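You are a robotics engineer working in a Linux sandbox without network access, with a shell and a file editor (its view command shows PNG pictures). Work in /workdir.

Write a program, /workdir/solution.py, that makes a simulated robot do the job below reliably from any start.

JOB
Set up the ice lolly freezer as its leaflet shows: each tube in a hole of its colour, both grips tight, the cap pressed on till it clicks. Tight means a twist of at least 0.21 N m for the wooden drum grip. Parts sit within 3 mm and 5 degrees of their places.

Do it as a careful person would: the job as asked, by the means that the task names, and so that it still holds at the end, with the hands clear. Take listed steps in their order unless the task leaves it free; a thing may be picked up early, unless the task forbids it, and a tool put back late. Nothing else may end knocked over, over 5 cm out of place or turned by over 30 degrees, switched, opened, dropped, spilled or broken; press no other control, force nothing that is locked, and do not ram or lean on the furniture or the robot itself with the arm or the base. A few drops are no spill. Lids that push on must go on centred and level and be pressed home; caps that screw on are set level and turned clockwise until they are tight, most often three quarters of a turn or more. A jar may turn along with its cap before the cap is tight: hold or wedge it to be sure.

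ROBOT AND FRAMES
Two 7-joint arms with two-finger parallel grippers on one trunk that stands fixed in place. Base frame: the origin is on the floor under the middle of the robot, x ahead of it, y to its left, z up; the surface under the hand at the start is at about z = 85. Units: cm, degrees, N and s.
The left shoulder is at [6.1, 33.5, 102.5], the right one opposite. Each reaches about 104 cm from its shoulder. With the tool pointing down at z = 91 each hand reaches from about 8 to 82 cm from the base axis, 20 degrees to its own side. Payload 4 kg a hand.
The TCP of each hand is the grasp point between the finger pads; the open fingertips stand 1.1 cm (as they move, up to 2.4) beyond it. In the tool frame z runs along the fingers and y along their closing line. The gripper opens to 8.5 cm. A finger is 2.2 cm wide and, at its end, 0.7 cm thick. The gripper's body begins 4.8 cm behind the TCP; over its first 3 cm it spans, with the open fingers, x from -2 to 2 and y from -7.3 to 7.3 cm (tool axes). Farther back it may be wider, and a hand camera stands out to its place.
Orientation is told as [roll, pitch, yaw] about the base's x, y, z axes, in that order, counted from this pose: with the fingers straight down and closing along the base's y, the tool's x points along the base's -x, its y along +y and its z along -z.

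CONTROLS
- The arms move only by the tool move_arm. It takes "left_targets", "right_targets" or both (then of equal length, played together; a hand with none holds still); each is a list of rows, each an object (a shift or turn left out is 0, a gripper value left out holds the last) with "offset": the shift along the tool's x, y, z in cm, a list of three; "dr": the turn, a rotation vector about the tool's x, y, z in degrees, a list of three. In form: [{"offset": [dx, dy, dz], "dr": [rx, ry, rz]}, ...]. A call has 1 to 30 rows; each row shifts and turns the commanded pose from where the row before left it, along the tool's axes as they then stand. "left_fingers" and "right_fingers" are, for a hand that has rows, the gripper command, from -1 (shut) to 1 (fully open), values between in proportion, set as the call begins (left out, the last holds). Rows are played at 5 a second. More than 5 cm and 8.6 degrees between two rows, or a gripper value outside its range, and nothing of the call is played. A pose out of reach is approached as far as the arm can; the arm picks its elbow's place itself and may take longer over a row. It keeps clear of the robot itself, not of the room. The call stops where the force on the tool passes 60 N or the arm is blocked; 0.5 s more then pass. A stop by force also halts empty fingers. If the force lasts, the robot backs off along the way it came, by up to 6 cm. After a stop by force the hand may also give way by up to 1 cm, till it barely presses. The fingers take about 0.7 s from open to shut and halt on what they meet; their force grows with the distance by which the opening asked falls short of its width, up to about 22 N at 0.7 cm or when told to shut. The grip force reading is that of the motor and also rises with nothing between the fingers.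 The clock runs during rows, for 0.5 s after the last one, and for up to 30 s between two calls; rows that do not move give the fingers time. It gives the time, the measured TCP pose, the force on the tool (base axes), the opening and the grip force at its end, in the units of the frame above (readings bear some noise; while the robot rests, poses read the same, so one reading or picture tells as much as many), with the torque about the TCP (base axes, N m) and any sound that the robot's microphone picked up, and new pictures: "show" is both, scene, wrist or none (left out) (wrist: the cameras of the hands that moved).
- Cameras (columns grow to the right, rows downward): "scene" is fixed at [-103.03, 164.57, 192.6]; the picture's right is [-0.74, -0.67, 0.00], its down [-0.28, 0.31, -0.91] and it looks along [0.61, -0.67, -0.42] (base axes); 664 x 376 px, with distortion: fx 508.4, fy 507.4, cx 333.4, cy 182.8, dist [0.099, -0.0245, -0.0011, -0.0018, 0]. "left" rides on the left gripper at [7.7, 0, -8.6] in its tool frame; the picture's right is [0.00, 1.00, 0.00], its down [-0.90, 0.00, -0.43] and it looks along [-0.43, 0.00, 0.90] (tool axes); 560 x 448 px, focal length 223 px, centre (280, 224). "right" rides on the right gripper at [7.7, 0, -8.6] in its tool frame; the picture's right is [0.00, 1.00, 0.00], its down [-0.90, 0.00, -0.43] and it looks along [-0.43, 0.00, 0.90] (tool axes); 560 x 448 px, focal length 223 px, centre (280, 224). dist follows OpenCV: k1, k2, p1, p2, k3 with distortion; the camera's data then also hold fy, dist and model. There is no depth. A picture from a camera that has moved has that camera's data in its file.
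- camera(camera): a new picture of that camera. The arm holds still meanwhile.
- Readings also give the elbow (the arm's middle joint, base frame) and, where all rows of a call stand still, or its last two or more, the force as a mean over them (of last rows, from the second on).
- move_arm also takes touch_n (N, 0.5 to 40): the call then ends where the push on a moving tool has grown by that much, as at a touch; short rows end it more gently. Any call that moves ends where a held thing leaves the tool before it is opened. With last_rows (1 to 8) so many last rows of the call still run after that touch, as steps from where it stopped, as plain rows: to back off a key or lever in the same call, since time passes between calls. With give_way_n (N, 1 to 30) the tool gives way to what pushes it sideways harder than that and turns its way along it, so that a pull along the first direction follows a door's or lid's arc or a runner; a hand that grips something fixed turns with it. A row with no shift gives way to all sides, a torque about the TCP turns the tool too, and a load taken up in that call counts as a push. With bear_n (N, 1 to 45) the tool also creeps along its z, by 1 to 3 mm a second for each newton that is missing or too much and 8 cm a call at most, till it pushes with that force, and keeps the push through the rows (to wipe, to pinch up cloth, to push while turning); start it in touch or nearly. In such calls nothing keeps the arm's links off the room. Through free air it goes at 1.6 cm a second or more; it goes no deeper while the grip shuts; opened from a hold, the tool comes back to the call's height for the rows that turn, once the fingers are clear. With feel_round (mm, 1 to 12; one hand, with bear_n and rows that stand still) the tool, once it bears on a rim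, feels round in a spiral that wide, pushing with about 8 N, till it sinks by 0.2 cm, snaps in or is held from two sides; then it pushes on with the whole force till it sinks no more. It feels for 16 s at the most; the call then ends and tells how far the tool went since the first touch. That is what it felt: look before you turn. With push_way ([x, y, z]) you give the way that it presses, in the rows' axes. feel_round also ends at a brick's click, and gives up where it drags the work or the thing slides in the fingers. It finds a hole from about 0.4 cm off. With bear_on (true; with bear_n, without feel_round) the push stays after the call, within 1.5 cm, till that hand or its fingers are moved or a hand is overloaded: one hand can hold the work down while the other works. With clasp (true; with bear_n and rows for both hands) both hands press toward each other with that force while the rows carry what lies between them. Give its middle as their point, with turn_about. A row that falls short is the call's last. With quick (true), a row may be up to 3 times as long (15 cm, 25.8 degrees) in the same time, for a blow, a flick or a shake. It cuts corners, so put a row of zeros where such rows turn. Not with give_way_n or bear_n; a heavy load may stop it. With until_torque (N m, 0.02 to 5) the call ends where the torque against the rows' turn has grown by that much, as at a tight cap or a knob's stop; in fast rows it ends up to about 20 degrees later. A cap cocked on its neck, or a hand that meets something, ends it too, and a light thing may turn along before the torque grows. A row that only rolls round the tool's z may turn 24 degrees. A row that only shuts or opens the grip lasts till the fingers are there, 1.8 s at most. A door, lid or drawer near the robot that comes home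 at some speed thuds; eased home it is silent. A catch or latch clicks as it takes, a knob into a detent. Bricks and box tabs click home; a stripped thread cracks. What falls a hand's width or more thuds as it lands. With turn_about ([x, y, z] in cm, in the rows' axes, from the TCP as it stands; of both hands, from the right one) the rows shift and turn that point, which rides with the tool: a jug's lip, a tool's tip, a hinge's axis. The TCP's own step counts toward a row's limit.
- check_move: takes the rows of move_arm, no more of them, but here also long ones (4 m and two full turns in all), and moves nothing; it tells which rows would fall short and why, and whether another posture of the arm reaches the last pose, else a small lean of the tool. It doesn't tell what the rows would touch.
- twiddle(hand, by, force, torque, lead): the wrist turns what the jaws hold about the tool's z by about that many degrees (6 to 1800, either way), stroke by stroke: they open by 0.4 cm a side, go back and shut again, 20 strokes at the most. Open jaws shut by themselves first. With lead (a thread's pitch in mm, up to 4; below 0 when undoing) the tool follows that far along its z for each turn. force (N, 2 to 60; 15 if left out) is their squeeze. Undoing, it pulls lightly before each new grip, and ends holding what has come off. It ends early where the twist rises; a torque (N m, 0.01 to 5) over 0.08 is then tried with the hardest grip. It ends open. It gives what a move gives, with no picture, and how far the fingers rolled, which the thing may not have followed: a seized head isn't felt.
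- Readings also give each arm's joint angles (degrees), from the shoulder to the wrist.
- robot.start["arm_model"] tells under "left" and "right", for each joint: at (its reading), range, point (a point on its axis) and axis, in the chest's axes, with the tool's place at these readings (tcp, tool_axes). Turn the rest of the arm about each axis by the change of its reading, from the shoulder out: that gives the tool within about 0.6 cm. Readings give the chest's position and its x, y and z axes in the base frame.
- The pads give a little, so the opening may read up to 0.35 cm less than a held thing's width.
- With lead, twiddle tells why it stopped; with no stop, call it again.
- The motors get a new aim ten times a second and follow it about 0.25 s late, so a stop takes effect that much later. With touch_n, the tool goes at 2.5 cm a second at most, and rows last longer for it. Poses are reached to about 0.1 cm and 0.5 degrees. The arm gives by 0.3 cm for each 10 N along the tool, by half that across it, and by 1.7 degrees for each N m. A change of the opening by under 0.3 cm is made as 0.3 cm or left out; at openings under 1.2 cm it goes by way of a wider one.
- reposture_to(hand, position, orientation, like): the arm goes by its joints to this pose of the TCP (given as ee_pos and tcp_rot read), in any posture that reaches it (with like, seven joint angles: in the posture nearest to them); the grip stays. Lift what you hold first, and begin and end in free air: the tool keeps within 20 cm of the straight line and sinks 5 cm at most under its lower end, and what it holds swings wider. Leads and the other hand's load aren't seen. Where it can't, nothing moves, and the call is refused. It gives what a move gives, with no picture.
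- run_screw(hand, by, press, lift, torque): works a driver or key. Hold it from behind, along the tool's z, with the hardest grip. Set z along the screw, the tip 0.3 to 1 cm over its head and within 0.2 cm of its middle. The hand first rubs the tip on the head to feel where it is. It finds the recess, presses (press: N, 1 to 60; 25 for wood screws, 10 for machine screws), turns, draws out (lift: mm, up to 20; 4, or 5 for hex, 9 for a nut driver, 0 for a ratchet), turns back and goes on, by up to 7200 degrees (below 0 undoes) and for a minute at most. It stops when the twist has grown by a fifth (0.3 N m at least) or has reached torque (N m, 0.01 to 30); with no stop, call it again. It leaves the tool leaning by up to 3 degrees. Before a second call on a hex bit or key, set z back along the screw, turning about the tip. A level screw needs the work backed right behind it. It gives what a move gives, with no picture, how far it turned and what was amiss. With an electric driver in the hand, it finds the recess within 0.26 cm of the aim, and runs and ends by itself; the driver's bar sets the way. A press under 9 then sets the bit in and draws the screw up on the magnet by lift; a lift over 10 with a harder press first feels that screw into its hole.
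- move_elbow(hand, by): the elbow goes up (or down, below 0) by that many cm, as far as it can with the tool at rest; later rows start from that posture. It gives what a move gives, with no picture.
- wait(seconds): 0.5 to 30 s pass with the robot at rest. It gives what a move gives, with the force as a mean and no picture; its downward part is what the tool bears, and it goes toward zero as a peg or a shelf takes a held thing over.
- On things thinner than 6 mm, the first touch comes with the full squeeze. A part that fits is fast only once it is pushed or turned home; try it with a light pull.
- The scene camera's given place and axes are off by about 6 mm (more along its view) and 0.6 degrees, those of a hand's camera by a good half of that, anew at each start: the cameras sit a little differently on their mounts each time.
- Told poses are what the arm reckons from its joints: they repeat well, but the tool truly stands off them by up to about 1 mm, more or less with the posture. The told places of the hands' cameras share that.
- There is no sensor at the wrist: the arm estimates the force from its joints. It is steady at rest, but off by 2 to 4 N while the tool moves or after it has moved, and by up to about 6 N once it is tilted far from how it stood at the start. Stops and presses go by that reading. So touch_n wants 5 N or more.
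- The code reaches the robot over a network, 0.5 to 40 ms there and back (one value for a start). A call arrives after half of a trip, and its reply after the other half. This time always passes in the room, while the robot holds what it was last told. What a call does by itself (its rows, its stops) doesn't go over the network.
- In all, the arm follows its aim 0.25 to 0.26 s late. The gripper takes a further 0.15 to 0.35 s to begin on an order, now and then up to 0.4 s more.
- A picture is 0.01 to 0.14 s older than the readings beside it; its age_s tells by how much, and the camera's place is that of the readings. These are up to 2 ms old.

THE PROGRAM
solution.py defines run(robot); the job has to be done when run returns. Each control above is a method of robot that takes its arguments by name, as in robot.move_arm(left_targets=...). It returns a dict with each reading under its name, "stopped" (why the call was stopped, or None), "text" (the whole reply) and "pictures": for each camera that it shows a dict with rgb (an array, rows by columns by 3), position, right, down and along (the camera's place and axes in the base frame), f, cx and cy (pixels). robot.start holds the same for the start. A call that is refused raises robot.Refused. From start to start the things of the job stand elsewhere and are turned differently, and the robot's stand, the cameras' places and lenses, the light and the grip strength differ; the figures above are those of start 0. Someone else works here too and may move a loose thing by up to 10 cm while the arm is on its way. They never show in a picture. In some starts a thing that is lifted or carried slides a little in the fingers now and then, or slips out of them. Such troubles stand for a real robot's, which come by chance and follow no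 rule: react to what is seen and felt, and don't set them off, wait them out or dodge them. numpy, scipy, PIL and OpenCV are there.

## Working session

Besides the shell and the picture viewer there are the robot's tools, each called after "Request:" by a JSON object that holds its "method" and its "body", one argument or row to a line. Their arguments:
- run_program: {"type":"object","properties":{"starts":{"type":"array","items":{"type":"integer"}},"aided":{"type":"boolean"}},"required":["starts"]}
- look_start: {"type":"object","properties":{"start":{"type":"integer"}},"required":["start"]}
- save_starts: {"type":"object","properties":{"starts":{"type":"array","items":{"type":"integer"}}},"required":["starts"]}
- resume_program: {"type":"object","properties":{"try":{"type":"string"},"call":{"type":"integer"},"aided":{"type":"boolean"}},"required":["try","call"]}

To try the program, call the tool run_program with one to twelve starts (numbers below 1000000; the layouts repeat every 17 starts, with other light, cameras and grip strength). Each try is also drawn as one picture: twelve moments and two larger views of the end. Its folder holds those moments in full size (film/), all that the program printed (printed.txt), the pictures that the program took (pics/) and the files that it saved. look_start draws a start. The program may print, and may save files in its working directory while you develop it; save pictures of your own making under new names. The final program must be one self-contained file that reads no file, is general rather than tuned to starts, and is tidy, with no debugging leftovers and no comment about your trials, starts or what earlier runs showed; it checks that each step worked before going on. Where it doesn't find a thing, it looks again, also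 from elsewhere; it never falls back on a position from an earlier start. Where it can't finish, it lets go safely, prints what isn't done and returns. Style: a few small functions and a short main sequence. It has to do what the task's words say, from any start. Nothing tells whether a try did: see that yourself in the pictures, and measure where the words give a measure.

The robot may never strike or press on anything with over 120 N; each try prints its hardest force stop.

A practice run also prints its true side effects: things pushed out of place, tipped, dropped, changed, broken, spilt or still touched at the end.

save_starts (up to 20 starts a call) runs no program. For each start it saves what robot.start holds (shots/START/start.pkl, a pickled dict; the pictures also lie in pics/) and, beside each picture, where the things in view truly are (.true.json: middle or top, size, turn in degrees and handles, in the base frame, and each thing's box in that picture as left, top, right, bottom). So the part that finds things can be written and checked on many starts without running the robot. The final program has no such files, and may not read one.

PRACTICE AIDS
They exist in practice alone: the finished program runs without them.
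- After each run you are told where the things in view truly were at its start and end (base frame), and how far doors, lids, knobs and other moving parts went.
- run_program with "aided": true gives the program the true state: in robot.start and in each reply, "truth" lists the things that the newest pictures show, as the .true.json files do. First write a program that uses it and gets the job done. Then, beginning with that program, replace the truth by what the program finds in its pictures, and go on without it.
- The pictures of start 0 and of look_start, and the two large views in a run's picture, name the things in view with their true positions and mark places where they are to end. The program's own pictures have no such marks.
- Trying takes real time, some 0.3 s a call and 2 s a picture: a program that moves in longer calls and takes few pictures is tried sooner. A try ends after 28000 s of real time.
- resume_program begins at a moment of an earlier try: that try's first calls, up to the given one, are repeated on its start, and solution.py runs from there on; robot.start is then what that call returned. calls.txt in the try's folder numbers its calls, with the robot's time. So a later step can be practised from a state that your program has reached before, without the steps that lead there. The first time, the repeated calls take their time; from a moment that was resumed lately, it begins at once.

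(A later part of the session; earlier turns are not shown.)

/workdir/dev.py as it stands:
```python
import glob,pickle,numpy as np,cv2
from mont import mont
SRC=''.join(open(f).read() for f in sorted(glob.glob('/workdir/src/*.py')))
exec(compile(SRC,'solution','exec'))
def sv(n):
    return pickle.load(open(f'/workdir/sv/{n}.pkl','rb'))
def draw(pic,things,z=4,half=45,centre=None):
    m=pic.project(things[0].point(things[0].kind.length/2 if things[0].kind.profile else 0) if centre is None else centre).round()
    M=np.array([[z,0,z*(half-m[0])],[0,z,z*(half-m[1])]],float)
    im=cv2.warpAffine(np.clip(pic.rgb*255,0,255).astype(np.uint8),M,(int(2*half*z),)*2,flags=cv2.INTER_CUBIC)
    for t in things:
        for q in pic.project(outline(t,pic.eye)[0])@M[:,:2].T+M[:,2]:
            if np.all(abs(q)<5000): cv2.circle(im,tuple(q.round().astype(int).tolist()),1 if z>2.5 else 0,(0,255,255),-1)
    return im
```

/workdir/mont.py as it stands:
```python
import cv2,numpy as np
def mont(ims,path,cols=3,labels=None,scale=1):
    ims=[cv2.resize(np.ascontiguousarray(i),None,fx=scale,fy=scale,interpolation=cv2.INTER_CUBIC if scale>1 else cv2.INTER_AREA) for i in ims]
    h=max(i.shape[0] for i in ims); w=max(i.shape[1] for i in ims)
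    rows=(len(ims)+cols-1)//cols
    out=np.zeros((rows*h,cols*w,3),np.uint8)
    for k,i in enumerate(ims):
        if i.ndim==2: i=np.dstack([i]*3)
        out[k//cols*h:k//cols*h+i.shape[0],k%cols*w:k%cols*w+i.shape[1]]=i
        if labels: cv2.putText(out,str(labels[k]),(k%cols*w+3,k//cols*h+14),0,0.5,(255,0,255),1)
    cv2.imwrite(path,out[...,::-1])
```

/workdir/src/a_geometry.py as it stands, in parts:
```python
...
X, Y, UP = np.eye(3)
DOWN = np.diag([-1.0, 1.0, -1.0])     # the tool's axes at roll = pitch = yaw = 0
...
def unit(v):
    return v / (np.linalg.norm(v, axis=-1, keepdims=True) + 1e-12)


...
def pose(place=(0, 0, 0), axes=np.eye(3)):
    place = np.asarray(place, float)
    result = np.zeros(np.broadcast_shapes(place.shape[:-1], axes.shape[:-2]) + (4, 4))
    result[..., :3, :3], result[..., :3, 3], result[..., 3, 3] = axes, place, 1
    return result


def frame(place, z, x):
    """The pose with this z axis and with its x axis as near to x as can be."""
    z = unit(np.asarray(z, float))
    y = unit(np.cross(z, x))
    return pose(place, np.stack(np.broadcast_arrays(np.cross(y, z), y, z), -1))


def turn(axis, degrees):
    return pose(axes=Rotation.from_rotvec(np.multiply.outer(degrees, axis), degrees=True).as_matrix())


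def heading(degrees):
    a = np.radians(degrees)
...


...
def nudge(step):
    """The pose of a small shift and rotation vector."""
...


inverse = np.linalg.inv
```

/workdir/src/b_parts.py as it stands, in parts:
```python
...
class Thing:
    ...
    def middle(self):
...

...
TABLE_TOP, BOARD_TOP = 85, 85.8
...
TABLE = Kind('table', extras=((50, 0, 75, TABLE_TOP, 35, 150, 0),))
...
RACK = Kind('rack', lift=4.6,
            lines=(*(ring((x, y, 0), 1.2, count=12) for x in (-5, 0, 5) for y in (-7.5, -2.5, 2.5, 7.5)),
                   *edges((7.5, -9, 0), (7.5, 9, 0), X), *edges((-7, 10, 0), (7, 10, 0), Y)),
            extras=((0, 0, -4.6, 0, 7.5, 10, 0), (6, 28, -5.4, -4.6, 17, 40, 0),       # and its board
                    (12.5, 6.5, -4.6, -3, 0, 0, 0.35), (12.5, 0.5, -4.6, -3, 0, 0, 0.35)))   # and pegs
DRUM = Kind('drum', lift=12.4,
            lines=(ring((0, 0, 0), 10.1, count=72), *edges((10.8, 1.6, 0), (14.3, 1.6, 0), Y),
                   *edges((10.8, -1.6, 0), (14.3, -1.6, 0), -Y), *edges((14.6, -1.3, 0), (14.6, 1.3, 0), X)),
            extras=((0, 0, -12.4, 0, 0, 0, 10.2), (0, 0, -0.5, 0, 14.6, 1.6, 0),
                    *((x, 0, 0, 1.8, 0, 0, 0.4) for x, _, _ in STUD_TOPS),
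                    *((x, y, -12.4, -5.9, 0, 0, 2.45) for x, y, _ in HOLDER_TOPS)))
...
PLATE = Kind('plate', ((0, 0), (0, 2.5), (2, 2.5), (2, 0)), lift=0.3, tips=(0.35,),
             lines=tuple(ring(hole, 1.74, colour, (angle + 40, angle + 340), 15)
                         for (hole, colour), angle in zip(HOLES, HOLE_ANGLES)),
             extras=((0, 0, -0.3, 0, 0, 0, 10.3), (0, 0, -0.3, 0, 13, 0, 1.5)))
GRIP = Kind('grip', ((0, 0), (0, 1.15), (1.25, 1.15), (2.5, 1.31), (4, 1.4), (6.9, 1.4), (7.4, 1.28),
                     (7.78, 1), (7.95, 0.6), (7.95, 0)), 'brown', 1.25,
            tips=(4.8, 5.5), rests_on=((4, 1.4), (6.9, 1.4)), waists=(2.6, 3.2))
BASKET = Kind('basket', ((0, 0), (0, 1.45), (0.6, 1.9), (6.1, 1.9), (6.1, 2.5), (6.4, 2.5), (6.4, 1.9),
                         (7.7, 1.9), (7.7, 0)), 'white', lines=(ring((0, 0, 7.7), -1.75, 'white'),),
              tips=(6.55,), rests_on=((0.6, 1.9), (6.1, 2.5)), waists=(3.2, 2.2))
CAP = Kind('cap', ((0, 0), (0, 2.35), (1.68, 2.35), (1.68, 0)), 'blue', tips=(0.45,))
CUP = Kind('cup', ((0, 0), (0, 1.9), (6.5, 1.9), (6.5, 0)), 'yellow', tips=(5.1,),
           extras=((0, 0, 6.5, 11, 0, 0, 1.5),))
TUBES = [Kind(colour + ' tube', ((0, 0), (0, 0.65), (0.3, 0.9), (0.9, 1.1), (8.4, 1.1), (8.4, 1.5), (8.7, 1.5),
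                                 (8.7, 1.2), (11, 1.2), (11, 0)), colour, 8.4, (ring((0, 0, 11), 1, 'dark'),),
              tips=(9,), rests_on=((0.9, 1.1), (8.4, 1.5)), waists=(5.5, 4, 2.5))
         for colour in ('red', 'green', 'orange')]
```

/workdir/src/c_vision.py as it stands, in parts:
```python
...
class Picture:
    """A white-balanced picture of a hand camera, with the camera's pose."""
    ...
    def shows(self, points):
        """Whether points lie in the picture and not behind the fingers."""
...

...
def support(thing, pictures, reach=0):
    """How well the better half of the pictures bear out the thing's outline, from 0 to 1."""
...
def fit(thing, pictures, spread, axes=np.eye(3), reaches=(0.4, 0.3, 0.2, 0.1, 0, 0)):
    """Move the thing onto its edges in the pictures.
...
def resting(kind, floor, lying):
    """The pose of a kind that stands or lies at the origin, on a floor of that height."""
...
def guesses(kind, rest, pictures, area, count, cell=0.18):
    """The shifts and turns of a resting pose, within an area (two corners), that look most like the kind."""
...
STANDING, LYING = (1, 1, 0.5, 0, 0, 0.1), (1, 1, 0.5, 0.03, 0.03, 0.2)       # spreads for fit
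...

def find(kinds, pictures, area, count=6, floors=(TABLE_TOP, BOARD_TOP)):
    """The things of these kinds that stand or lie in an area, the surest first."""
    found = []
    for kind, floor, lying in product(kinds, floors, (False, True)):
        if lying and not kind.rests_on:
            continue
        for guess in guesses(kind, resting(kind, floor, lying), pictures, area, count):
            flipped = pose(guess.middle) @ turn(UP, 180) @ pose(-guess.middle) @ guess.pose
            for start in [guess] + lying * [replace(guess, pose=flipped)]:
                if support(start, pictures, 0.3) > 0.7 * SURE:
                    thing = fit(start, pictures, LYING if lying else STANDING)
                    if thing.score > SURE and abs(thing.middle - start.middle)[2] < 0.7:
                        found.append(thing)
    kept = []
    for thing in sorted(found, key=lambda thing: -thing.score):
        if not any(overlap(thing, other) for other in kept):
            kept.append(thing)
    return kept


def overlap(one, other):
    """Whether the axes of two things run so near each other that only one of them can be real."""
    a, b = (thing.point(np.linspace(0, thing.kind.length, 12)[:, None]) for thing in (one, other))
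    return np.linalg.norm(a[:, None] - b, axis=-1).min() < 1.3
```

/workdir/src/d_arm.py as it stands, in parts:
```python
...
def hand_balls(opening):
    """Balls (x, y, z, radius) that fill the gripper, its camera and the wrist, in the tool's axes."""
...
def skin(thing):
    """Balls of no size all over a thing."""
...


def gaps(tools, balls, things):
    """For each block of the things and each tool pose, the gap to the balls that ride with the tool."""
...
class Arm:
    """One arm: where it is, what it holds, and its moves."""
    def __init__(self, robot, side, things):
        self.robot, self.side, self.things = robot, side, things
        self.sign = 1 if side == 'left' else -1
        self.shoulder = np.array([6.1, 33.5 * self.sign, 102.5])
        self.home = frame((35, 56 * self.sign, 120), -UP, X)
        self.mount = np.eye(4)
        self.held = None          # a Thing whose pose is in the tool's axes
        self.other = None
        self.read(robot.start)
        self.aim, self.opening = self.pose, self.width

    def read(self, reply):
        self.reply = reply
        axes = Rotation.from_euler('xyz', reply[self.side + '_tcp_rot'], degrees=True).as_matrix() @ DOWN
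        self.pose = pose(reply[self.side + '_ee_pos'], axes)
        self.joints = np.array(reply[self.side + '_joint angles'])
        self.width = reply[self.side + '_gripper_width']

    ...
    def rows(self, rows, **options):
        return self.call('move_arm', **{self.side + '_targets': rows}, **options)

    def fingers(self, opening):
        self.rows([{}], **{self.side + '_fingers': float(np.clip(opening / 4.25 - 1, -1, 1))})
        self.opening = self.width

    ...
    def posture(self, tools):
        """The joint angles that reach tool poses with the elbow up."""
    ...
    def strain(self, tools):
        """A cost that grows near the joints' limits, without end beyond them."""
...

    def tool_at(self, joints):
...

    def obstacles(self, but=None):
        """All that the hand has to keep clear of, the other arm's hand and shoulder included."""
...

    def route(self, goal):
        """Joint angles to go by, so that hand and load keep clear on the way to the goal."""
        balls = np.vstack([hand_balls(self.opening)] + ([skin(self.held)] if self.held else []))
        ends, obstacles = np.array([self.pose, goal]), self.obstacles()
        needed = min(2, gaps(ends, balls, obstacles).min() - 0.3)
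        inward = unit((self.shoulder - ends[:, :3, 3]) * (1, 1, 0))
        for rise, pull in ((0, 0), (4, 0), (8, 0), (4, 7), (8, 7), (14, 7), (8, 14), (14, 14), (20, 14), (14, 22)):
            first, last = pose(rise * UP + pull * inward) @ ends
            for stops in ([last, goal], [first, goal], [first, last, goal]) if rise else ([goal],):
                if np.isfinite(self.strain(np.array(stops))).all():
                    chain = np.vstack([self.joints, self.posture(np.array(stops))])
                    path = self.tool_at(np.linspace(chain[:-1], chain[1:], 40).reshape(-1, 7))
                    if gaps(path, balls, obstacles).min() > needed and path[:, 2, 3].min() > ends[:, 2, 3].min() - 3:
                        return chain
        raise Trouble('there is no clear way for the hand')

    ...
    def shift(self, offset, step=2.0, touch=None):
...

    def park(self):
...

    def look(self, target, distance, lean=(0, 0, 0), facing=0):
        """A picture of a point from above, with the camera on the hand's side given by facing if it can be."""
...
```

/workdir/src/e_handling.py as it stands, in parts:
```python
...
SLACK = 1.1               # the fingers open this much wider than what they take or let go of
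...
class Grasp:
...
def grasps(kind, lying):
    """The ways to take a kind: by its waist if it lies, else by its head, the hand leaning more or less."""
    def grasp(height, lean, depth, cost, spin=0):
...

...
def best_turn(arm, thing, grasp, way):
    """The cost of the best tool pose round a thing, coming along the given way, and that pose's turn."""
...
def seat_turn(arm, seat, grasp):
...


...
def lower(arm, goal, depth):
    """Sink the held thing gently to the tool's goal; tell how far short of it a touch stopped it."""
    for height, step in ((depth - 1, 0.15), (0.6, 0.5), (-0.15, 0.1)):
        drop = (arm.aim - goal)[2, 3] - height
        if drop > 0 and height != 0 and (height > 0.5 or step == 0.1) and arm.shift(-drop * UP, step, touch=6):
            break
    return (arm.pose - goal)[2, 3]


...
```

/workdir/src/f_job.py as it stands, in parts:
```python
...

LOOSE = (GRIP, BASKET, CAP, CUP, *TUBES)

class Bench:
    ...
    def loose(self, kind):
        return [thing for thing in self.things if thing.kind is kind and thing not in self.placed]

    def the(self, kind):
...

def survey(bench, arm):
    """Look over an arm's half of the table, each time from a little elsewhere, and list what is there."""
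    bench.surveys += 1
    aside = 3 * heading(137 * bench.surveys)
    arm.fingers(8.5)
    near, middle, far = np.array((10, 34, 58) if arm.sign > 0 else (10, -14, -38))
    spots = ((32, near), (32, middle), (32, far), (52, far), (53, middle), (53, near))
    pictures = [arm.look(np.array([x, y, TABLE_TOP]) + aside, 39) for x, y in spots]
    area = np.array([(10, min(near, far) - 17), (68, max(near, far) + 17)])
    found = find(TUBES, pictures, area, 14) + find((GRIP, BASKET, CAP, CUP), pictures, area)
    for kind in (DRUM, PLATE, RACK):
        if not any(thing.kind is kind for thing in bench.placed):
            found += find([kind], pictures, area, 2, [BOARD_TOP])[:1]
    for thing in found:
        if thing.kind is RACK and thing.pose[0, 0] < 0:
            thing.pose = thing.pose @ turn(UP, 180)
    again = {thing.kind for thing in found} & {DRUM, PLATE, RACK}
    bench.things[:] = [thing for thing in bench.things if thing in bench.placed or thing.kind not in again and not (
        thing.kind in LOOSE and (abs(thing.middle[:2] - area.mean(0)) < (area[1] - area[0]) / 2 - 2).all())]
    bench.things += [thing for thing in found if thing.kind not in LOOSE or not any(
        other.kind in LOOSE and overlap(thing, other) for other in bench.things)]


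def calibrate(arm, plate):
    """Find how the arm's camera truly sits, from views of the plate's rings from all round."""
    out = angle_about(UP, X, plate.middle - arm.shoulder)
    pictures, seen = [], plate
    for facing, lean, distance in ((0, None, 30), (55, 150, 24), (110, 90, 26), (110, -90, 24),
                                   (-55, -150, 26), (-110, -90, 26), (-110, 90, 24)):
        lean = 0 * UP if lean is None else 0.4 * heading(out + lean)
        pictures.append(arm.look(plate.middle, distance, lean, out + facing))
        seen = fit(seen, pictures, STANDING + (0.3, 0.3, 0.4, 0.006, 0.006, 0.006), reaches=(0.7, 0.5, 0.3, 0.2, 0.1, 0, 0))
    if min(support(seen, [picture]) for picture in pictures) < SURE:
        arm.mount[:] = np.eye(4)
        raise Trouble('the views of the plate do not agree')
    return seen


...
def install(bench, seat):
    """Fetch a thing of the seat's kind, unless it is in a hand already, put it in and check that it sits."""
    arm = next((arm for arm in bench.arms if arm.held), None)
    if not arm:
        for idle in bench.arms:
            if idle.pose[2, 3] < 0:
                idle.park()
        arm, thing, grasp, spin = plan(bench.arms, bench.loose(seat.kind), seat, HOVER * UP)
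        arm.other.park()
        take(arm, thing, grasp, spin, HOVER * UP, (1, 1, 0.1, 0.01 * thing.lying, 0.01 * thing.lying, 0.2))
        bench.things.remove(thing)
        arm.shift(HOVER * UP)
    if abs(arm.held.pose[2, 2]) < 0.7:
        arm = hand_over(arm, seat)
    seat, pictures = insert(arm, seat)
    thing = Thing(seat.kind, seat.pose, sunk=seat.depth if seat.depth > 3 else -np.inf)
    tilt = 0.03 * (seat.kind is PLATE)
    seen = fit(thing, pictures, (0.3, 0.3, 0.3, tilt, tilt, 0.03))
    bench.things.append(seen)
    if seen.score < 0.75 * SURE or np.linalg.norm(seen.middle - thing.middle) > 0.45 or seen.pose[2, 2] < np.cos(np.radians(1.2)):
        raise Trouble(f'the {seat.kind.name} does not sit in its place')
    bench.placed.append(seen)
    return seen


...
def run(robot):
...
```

```bash
cd /workdir && cat o1 | tail -4; cat > t2.py <<'EOF'
from dev import *
np.set_printoptions(precision=2,suppress=True,linewidth=200)
ims=[]
for n in (1,3):
    P,T=sv(n)
    b=[t for t in T if 'basket' in t['name']][0]; print(b)
    m=pickle.load(open(f'sv/mL{n}.pkl','rb'))
    pics=[Picture(P[k],m) for k in ('L0','L1','L2','L3','L4')]
    F=[Thing(BASKET,p,s) for k,p,s in pickle.load(open(f'sv/f{n}.pkl','rb'))[1] if k=='basket']
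    c=np.array(b['centre'])
    for p in pics:
        if p.shows(c[None])[0]: ims.append(draw(p,F[:1],z=3,half=40,centre=c))
    for floor in (85,85.8):
        for g in guesses(BASKET,resting(BASKET,floor,True),pics,np.array(((10,-7),(68,75))),10):
            if np.linalg.norm((g.middle-c)[:2])<4:
                f=fit(g,pics,LYING); print(floor,g.middle,g.score,support(g,pics,.3),f.middle,f.pose[:3,2],f.score)
            else: print('  other',g.middle.round(),round(g.score,3))
mont(ims,'v/a.png',cols=4)
EOF
python t2.py
```

```text
   cpu 57
8 R 12 tubes 0.45  | grip~ [ 50 -13] 0.49 | grip~ [ 50 -18] 0.46 | cup [ 45 -24] 0.42 | drum [ 41 -16] 0.38 | rack [ 33 -20] 0.61
8 L 0 tubes 0.00  | cap [29 30] 0.82 | basket [27 48] 0.53 | drum [40  8] 0.75 | plate [46 36] 0.81
   cpu 56
{'name': 'salt basket', 'centre': [21.4, 67.8, 87.2], 'size': [5.0, 5.0, 7.7], 'yaw': -6.0, 'tilt': 84, 'foot_top_z': [83.8, 90.6]}
85 [21.33 68.08 87.25] 0.11518565 0.34222588086962774 [21.42 68.   87.54] [ 0.26 -0.97  0.02] 0.30304088261881523
  other [18. -5. 87.] 0.11
  other [18.  7. 87.] 0.107
  other [18. 10. 87.] 0.105
  other [18. 15. 87.] 0.102
85 [21.89 66.06 87.25] 0.09482442 0.3747551974043348 [21.84 66.08 87.15] [-0.23  0.97  0.09] 0.3529216663903135
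  other [18. 19. 87.] 0.093
  other [18. 21. 87.] 0.092
  other [18. 17. 87.] 0.089
  other [18. 40. 87.] 0.089
85.8 [21.89 66.24 88.05] 0.11407562 0.3662586918955657 [22.04 66.06 88.47] [-0.25  0.96  0.1 ] 0.42049920458416157
85.8 [21.53 67.86 88.05] 0.110662654 0.3736627915591628 [21.39 67.76 87.12] [-0.22  0.96  0.14] 0.5601573220167584
  other [18. -5. 88.] 0.1
  other [18. 15. 88.] 0.083
  other [18. -0. 88.] 0.079
  other [18. 19. 88.] 0.079
  other [19. 10. 88.] 0.078
  other [18. -2. 88.] 0.077
  other [18. 17. 88.] 0.077
  other [18.  4. 88.] 0.077
{'name': 'salt basket', 'centre': [33.3, 66.2, 87.3], 'size': [5.0, 5.0, 7.7], 'yaw': -25.0, 'tilt': 84, 'foot_top_z': [83.4, 91.1]}
  other [24.  2. 87.] 0.139
  other [24. -2. 87.] 0.118
  other [24.  6. 87.] 0.111
  other [60. 32. 87.] 0.1
  other [60. 37. 87.] 0.095
  other [60. 35. 87.] 0.093
  other [60. 36. 87.] 0.093
  other [60. 39. 87.] 0.093
  other [53.  1. 87.] 0.088
85 [33.03 65.88 87.25] 0.087949246 0.37576722603167273 [33.26 66.23 87.22] [0.49 0.87 0.12] 0.5385281575806408
  other [24.  2. 88.] 0.122
  other [24. -2. 88.] 0.108
  other [60. 33. 88.] 0.101
  other [23.  0. 88.] 0.1
  other [60. 35. 88.] 0.097
  other [24.  6. 88.] 0.097
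  other [60. 38. 88.] 0.096
  other [24. -3. 88.] 0.093
  other [54.  4. 88.] 0.085
85.8 [33.39 66.06 88.05] 0.082549036 0.3555051557704709 [33.27 66.26 87.21] [0.48 0.87 0.1 ] 0.5385359409301492
```

View /workdir/v/a.png

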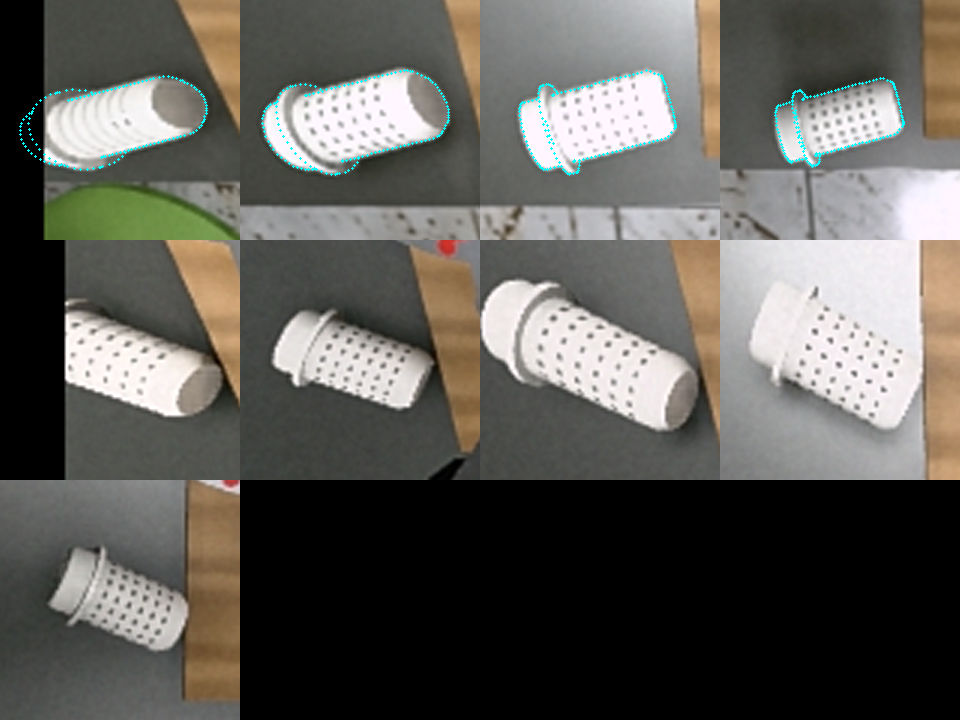

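```bash
cd /workdir && python - <<'EOF'
import re
def sub(f,a,b):
    s=open(f).read(); assert s.count(a)==1,(f,a,s.count(a)); open(f,'w').write(s.replace(a,b))
sub('src/c_vision.py','def find(kinds, pictures, area, count=6,','def find(kinds, pictures, area, count=14,')
sub('src/c_vision.py',"np.linalg.norm(a[:, None] - b, axis=-1).min() < 1.3","np.linalg.norm(a[:, None] - b, axis=-1).min() < 1.6")
s=open('src/f_job.py').read()
a=s.index('def survey('); b=s.index('def calibrate(')
s=s[:a]+'''def survey(bench, arm):
    """Look over an arm's half of the table, each time from a little elsewhere, and list what is there."""
    bench.surveys += 1
    rows, half, large = ((10, 34, 58), (24, 78), (DRUM, PLATE)) if arm.sign > 0 else ((10, -14, -38), (-55, 24), (RACK,))
    spots = [(32, y) for y in rows] + [(52, y) for y in rows[::-1]]
    arm.fingers(8.5)
    pictures = [arm.look((x, y, TABLE_TOP) + 3 * heading(137 * bench.surveys), 39) for x, y in spots]
    found = find(LOOSE, pictures, [(10, half[0]), (68, half[1])])
    for kind in set(large) - {thing.kind for thing in bench.placed}:
        found += find([kind], pictures, [(15, min(rows) - 15), (65, max(rows) + 15)], 2, [BOARD_TOP])[:1]
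    for thing in found:
        if thing.kind is RACK and thing.pose[0, 0] < 0:
            thing.pose = thing.pose @ turn(UP, 180)
    bench.things[:] = [thing for thing in bench.things if thing in bench.placed or thing not in arm.found] + found
    arm.found = found


'''+s[b:]
s=s.replace('''        for idle in bench.arms:
            if idle.pose[2, 3] < 0:
                idle.park()
''','')
s=s.replace('''        return [thing for thing in self.things if thing.kind is kind and thing not in self.placed]
''','''        """The things of a kind that are still to be placed; of more than there can be, the surest."""
        things = [thing for thing in self.things if thing.kind is kind and thing not in self.placed]
        left = LOOSE.get(kind, 1) - sum(thing.kind is kind for thing in self.placed)
        return sorted(things, key=lambda thing: -thing.score)[:left]
''')
s=s.replace("LOOSE = (GRIP, BASKET, CAP, CUP, *TUBES)","LOOSE = {GRIP: 2, BASKET: 1, CAP: 1, CUP: 1, **dict.fromkeys(TUBES, 4)}")
open('src/f_job.py','w').write(s)
sub('src/d_arm.py',"        self.other = None\n","        self.other, self.found = None, []\n")
sub('src/e_handling.py','''    for height, step in ((depth - 1, 0.15), (0.6, 0.5), (-0.15, 0.1)):
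        drop = (arm.aim - goal)[2, 3] - height
        if drop > 0 and height != 0 and (height > 0.5 or step == 0.1) and arm.shift(-drop * UP, step, touch=6):
''','''    for height, step in ((max(depth - 1, 0.6), 0.15), (0.6, 0.5), (-0.15, 0.1)):
        drop = (arm.aim - goal)[2, 3] - height
        if drop > 0.05 and arm.shift(-drop * UP, step, touch=6):
''')
EOF
cat > fake.py <<'EOF'
"""dry run of the planning: no pictures, no physics"""
import glob,pickle,sys,time,numpy as np,cv2,traceback
cv2.setNumThreads(1)
np.set_printoptions(precision=1,suppress=True,linewidth=200)
exec(compile(''.join(open(f).read() for f in sorted(glob.glob('/workdir/src/*.py'))),'solution','exec'))
V='-v' in sys.argv
class Robot:
    class Refused(Exception): pass
    def __init__(s,n):
        s.start=pickle.load(open(f'shots/{n}/start.pkl','rb')); s.r=dict(s.start); s.r['stopped']=None; s.r['text']='snap'; s.n=0; s.travel=0
    def P(s,side):
        return pose(s.r[side+'_ee_pos'],Rotation.from_euler('xyz',s.r[side+'_tcp_rot'],degrees=True).as_matrix()@DOWN)
    def set(s,side,T):
        s.r[side+'_ee_pos']=T[:3,3].copy(); s.r[side+'_tcp_rot']=Rotation.from_matrix(T[:3,:3]@DOWN).as_euler('xyz',degrees=True)
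        q=ARMS[side].posture(T); s.travel+=abs(q-s.r[side+'_joint angles']).max(); s.r[side+'_joint angles']=q
        e=np.linalg.norm((ARMS[side].tool_at(q)-T)[:3,3]); s.n+=1
        if e>1.5: print('   FK off',side,round(e,1),T[:3,3],q)
    def move_arm(s,**k):
        side='left' if 'left_targets' in k else 'right'; T=s.P(side)
        for r in k[side+'_targets']: T=T@nudge(np.r_[r.get('offset',(0,0,0)),np.radians(r.get('dr',(0,0,0)))])
        s.set(side,T)
        if side+'_fingers' in k:
            w=(k[side+'_fingers']+1)*4.25; s.r[side+'_gripper_width']=w if w>0.1 else s.r[side+'_gripper_width']-SLACK
        return dict(s.r)
    def reposture_to(s,hand,position,orientation,like):
        s.set(hand,pose(position,Rotation.from_euler('xyz',orientation,degrees=True).as_matrix()@DOWN))
        if V: print('      hop',hand,np.array(position),np.array(like).round())
        return dict(s.r)
    def twiddle(s,**k): return dict(s.r,stopped='torque')
ARMS={}
_init=Arm.__init__
def init(s,robot,side,things): _init(s,robot,side,things); ARMS[side]=s
Arm.__init__=init
Arm.picture=lambda s: s.side
def fit(t,*a,**k): return replace(t,score=0.6)
def support(*a): return 0.6
def check_hold(*a): pass
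KINDS={k.name:k for k in [*LOOSE,DRUM,PLATE,RACK]}
def find(kinds,pics,area,*a):
    F=[Thing(KINDS[k],p.copy(),s) for k,p,s in FOUND[pics[0]=='left'] if KINDS[k] in kinds]
    if N==3 and BASKET in kinds and pics[0]=='left': F.append(Thing(BASKET,frame(np.array([33.26,66.23,87.22])-3.85*unit(np.array([.49,.87,.11])),[.49,.87,.11],-UP),.5))
    return [t for t in F if (t.middle[:2]>area[0]).all() and (t.middle[:2]<area[1]).all() and not any(t.pose[:3,3].round(3).tolist()==g for g in GONE)]
def _hold(h): return f"{np.degrees(np.arctan2(h[0,2],-h[2,2])):.0f}"
_take=take
def take(arm,thing,grasp,spin,way,spread):
    GONE.append(thing.pose[:3,3].round(3).tolist())
    c=best_turn(arm,thing,grasp,way)[0]
    tool=thing.pose@spin@inverse(grasp.hold)
    g=gaps(tool[None],hand_balls(grasp.width+SLACK),[o for o in arm.obstacles(but=thing) if o.kind not in (TABLE,)]).min()
    OUT.append(f"{arm.side[0]}:{thing.kind.name[:3]}{'~' if thing.lying else ''}{_hold(grasp.hold)}/{c:.1f}")
    if V: print('take',OUT[-1],thing.middle,g)
    _take(arm,thing,grasp,spin,way,spread)
_insert=insert
def insert(arm,seat):
    c=seat_turn(arm,seat,Grasp(arm.held.pose,arm.opening))[0]; OUT[-1]+=f'>{c:.1f}'
    return _insert(arm,seat)
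def persist(bench,step,*a): return step(bench,*a)
for N in [int(a) for a in sys.argv[1:] if a[0]!='-']:
    FOUND=pickle.load(open(f'sv/f{N}.pkl','rb')); GONE=[]; OUT=[]; t0=time.process_time(); r=Robot(N)
    try: run(r)
    except Exception as e: OUT.append('FAIL '+repr(e)+' '+' '.join(f.name for f in traceback.extract_tb(e.__traceback__)[1:])); 
    print(N,' '.join(OUT),f'cpu {time.process_time()-t0:.0f} calls {r.n} travel {r.travel:.0f}',flush=True)
EOF
export OMP_NUM_THREADS=1 OPENBLAS_NUM_THREADS=1; python fake.py 0 1 2 3 4 5 2>&1 | tail -30
```

```text
0 l:pla0/0.0>0.2 l:gri0/0.1>0.0 r:gri~-90/0.5 l:gri0/0.3>0.0 l:bas0/0.0>0.3 l:cap0/0.6>0.3 l:red0/0.0>0.7 l:red0/0.0>0.7 l:red-20/0.0>0.9 l:red20/0.2>0.8 l:gre0/0.0>0.6 FAIL Trouble('there is no clear way for the hand') run persist install insert insert fly route cpu 8 calls 211 travel 6589
1 l:pla0/0.0>0.2 l:gri0/0.0>0.0 r:gri~-75/0.7 l:gri0/0.3>0.0 l:bas~90/1.1 r:bas-30/0.0>0.2 l:cap-10/0.3>0.2 l:red0/0.0>0.7 l:red0/0.0>0.7 l:red-10/0.0>1.1 FAIL Trouble('there is no clear way for the hand') run persist install insert insert fly route cpu 6 calls 185 travel 5844
2 l:pla0/0.1>0.2 r:gri~90/1.0 l:gri-30/0.1>0.0 r:gri~-90/1.0 l:gri0/0.3>0.0 l:bas0/0.1>0.3 l:cap-10/0.4>0.2 l:red0/0.0>0.7 l:red0/0.0>0.7 l:red10/0.0>1.1 l:red-20/0.0>0.8 l:gre0/0.0>0.6 FAIL Trouble('there is no clear way for the hand') run persist install insert insert fly route cpu 9 calls 226 travel 6648
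3 l:pla0/0.0>0.3 r:gri~90/0.8 l:gri0/0.3>0.0 r:gri~-90/0.8 l:gri0/0.3>0.0 l:bas~90/0.4 FAIL Trouble('no basket is in sight and in reach') run persist install hand_over plan cpu 3 calls 121 travel 4660
4 l:pla0/0.1>0.2 r:gri~-90/0.5 l:gri-10/0.3>0.0 r:gri~-105/0.4 l:gri0/0.2>0.0 l:bas0/0.1>0.3 l:cap-10/0.4>0.2 l:red0/0.0>0.7 l:red0/0.1>0.7 l:red-10/0.0>1.1 r:red-20/0.0>0.8 l:gre0/0.0>0.6 FAIL Trouble('there is no clear way for the hand') run persist install insert insert fly route cpu 8 calls 227 travel 6992
5 l:pla0/0.1>0.2 r:gri~-90/0.5 l:gri-10/0.3>0.0 FAIL Trouble('no grip is in sight and in reach') run persist set_grip install plan cpu 2 calls 85 travel 3707
```

```bash
cd /workdir && cat >> fake.py <<'EOF'
EOF
python - <<'EOF'
s=open('/workdir/fake.py').read()
s=s.replace("def persist(","""_route=Arm.route
def route(self,goal):
    try: return _route(self,goal)
    except Trouble:
        balls = np.vstack([hand_balls(self.opening)] + ([skin(self.held)] if self.held else []))
        ends, obstacles = np.array([self.pose, goal]), self.obstacles()
        names=[t.kind.name for t in obstacles for b in t.kind.blocks]
        print('route',self.side,self.pose[:3,3],self.joints.round(),goal[:3,3],self.posture(goal).round(),gaps(ends, balls, obstacles).min(0))
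        inward = unit((self.shoulder - ends[:, :3, 3]) * (1, 1, 0))
        for rise, pull in ((0, 0), (4, 0), (8, 0), (8, 7), (14, 7), (14, 14)):
            first, last = pose(rise * UP + pull * inward) @ ends
            stops=np.array([first,last,goal]); chain = np.vstack([self.joints, self.posture(stops)])
            path = self.tool_at(np.linspace(chain[:-1], chain[1:], 40).reshape(-1, 7)); g=gaps(path,balls,obstacles)
            i,j=np.unravel_index(g.argmin(),g.shape)
            print('  ',rise,pull,self.strain(stops),g.min().round(2),names[i],divmod(j,3),path[:,2,3].min().round(1))
        raise
Arm.route=route
def persist(""")
open('/workdir/fake.py','w').write(s)
EOF
export OMP_NUM_THREADS=1 OPENBLAS_NUM_THREADS=1; python fake.py 0 1 2>&1 | tail -30
```

```text
route left [ 28.4  -2.3 109.8] [ 58.  15.   0.  79.  -0.  86. 120.] [ 40.6  12.8 113. ] [ 31.  12.   0.  77.  -0.  91. 134.] [3.3 1.7]
   0 0 [0. 0. 0.] 0.0 drum (np.int64(19), np.int64(1)) 109.9
   4 0 [0.  0.1 0. ] 0.0 grip (np.int64(17), np.int64(1)) 109.9
   8 0 [0.1 0.1 0. ] 0.84 grip (np.int64(17), np.int64(1)) 109.9
   8 7 [0.  0.1 0. ] 1.31 red tube (np.int64(39), np.int64(2)) 109.9
   14 7 [0.2 inf 0. ] 1.31 red tube (np.int64(39), np.int64(2)) 109.9
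   14 14 [0.2 inf 0. ] 1.31 red tube (np.int64(39), np.int64(2)) 109.9
0 l:pla0/0.0>0.2 l:gri0/0.1>0.0 r:gri~-90/0.5 l:gri0/0.3>0.0 l:bas0/0.0>0.3 l:cap0/0.6>0.3 l:red0/0.0>0.7 l:red0/0.0>0.7 l:red-20/0.0>0.9 l:red20/0.2>0.8 l:gre0/0.0>0.6 FAIL Trouble('there is no clear way for the hand') run persist install insert insert fly route route cpu 7 calls 211 travel 6589
route left [ 23.   -8.6 109.6] [ 75.  17.   0.  78.  10.  83. 105.] [ 44.3  24.9 113.1] [   6.    6.    0.   85.   -8.   83. -125.] [3.2 1.7]
   0 0 [0. 0. 0.] 0.0 red tube (np.int64(34), np.int64(1)) 109.6
   4 0 [0. 0. 0.] 1.18 red tube (np.int64(39), np.int64(2)) 109.6
   8 0 [0. 0. 0.] 1.18 red tube (np.int64(39), np.int64(2)) 109.6
   8 7 [0. 0. 0.] 1.18 red tube (np.int64(39), np.int64(2)) 109.6
   14 7 [0.1 0.2 0. ] 1.18 red tube (np.int64(39), np.int64(2)) 109.6
   14 14 [0.1 0.2 0. ] 1.18 red tube (np.int64(39), np.int64(2)) 109.6
1 l:pla0/0.0>0.2 l:gri0/0.0>0.0 r:gri~-75/0.7 l:gri0/0.3>0.0 l:bas~90/1.1 r:bas-30/0.0>0.2 l:cap-10/0.3>0.2 l:red0/0.0>0.7 l:red0/0.0>0.7 l:red-10/0.0>1.1 FAIL Trouble('there is no clear way for the hand') run persist install insert insert fly route route cpu 5 calls 185 travel 5844
```

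```bash
cd /workdir && cat > ed.py <<'EOF'
def sub(f,a,b):
    f='/workdir/'+(f if '.' in f else __import__('glob').glob(f'/workdir/src/{f}_*.py')[0][9:])
    s=open(f).read(); assert s.count(a)==1,(f,a,s.count(a)); open(f,'w').write(s.replace(a,b))
def between(f,a,b,new):
    f='/workdir/'+(f if '.' in f else __import__('glob').glob(f'/workdir/src/{f}_*.py')[0][9:])
    s=open(f).read(); i=s.index(a); j=s.index(b,i+1) if b else len(s); open(f,'w').write(s[:i]+new+s[j:])
EOF
python - <<'EOF'
from ed import *
sub('d',"        needed = min(2, gaps(ends, balls, obstacles).min() - 0.3)\n","        needed = min(2, gaps(self.tool_at(np.array([self.joints, self.posture(goal)])), balls, obstacles).min() - 0.3)\n")
sub('fake.py',"def persist(","""_plan=plan
def plan(arms,things,seat,way):
    try: return _plan(arms,things,seat,way)
    except Trouble:
        for arm,thing in product(arms,things):
            for grasp in grasps(seat.kind,thing.lying)[:7]:
                spins = np.arange(0, 360, 180 if thing.lying else 15)
                tools = thing.pose @ turn(UP, spins) @ inverse(grasp.hold); ob=arm.obstacles(but=thing)
                names=[t.kind.name for t in ob for b in t.kind.blocks]
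                g=gaps(tools,hand_balls(grasp.width+SLACK),ob); st=arm.strain(tools); k=(g.min(0)-100*np.isinf(st)).argmax()
                print(arm.side,thing.middle,thing.pose[:3,2],_hold(grasp.hold),'strain',st[k].round(1),arm.posture(tools[k]).round(),'gap',g[:,k].min().round(2),names[g[:,k].argmin()],'seat',seat_turn(arm,seat,grasp)[0] if not thing.lying else '')
        raise
def persist(""")
EOF
export OMP_NUM_THREADS=1 OPENBLAS_NUM_THREADS=1; python fake.py 3 5 2>&1 | tail -30; python - <<'EOF'
import pickle
for t in pickle.load(open('/workdir/sv/5.pkl','rb'))[1]:
    if t['centre'][1]<10 and t['centre'][0]>36 and t['centre'][1]>-25: print(t['name'],t['centre'],t.get('yaw'),t.get('tilt'))
EOF
```

```text
right [ 38.   0. 118.] [-0.  -0.7  0.7] 0 strain 0.0 [ 14.   2.   0.  90. -44.  79.  -9.] gap 2.86 hand seat inf
right [ 38.   0. 118.] [-0.  -0.7  0.7] 10 strain 0.0 [ 18.  -5.   0.  97. -42.  66. -12.] gap 2.9 hand seat inf
right [ 38.   0. 118.] [-0.  -0.7  0.7] -10 strain 0.0 [ 12.  10.   0.  82. -46.  90.  -8.] gap 2.9 hand seat inf
right [ 38.   0. 118.] [-0.  -0.7  0.7] 20 strain 0.0 [ 24. -12.   0. 105. -36.  52. -19.] gap 2.96 hand seat inf
right [ 38.   0. 118.] [-0.  -0.7  0.7] -20 strain 0.1 [ 12.  18.   0.  73. -47. 101.  -8.] gap 2.96 hand seat inf
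right [ 38.   0. 118.] [-0.  -0.7  0.7] 30 strain 0.0 [ 35. -17.   0. 111. -21.  37. -36.] gap 3.03 hand seat inf
right [ 38.   0. 118.] [-0.  -0.7  0.7] -30 strain 0.2 [ 13.  25.   0.  64. -49. 111. -10.] gap 3.03 hand seat inf
3 l:pla0/0.0>0.3 r:gri~90/0.8 l:gri0/0.3>0.0 r:gri~-90/0.8 l:gri0/0.3>0.0 l:bas~90/0.4 FAIL Trouble('no basket is in sight and in reach') run persist install hand_over plan plan cpu 3 calls 121 travel 4660
left [ 42.2 -11.3  87.2] [ 0.9  0.4 -0. ] 90 strain 0.0 [ 52.  43.   0.  72.  -0.  64. -73.] gap -0.62 rack seat 
left [ 42.2 -11.3  87.2] [ 0.9  0.4 -0. ] -90 strain 0.0 [ 52.  43.   0.  72.  -0.  64. 107.] gap -0.62 rack seat 
left [ 42.2 -11.3  87.2] [ 0.9  0.4 -0. ] 105 strain 0.0 [ 61.  42.   0.  78.  17.  60. -90.] gap -0.34 rack seat 
left [ 42.2 -11.3  87.2] [ 0.9  0.4 -0. ] -105 strain 0.0 [61. 42.  0. 78. 17. 60. 90.] gap -0.34 rack seat 
left [ 42.2 -11.3  87.2] [ 0.9  0.4 -0. ] -75 strain 0.0 [ 45.  48.   0.  65. -14.  74. 119.] gap -0.51 rack seat 
left [ 42.2 -11.3  87.2] [ 0.9  0.4 -0. ] 120 strain 0.0 [  69.   43.    0.   81.   35.   61. -109.] gap -1.29 orange tube seat 
left [ 42.2 -11.3  87.2] [ 0.9  0.4 -0. ] -120 strain 0.0 [69. 43.  0. 81. 35. 61. 71.] gap -1.29 orange tube seat 
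right [ 42.2 -11.3  87.2] [ 0.9  0.4 -0. ] 90 strain 0.0 [ 32.  25.   0. 107.   0.  48. -11.] gap -0.62 rack seat 
right [ 42.2 -11.3  87.2] [ 0.9  0.4 -0. ] -90 strain inf [ 32.  25.   0. 107.   0.  48. 169.] gap -0.62 rack seat 
right [ 42.2 -11.3  87.2] [ 0.9  0.4 -0. ] 105 strain 0.1 [ 35.  17.   0. 122.   8.  26. -21.] gap -0.34 rack seat 
right [ 42.2 -11.3  87.2] [ 0.9  0.4 -0. ] -105 strain 0.2 [ 35.  17.   0. 122.   8.  26. 159.] gap -0.34 rack seat 
right [ 42.2 -11.3  87.2] [ 0.9  0.4 -0. ] -75 strain inf [ 30.  35.   0.  91.  -3.  69. 172.] gap -0.51 rack seat 
right [ 42.2 -11.3  87.2] [ 0.9  0.4 -0. ] 120 strain inf [  39.   14.    0.  138.   93.    9. -109.] gap -1.29 orange tube seat 
right [ 42.2 -11.3  87.2] [ 0.9  0.4 -0. ] -120 strain inf [ 39.  14.   0. 138.  93.   9.  71.] gap -1.29 orange tube seat 
5 l:pla0/0.1>0.2 r:gri~-90/0.5 l:gri-10/0.3>0.0 FAIL Trouble('no grip is in sight and in reach') run persist set_grip install plan plan cpu 2 calls 85 travel 3707
red lolly tube [37.9, -2.8, 91.3] -22.0 0
orange lolly tube [48.1, -16.4, 91.3] 86.0 0
yellow stick cup [41.8, -20.0, 91.3] 25.0 0
```

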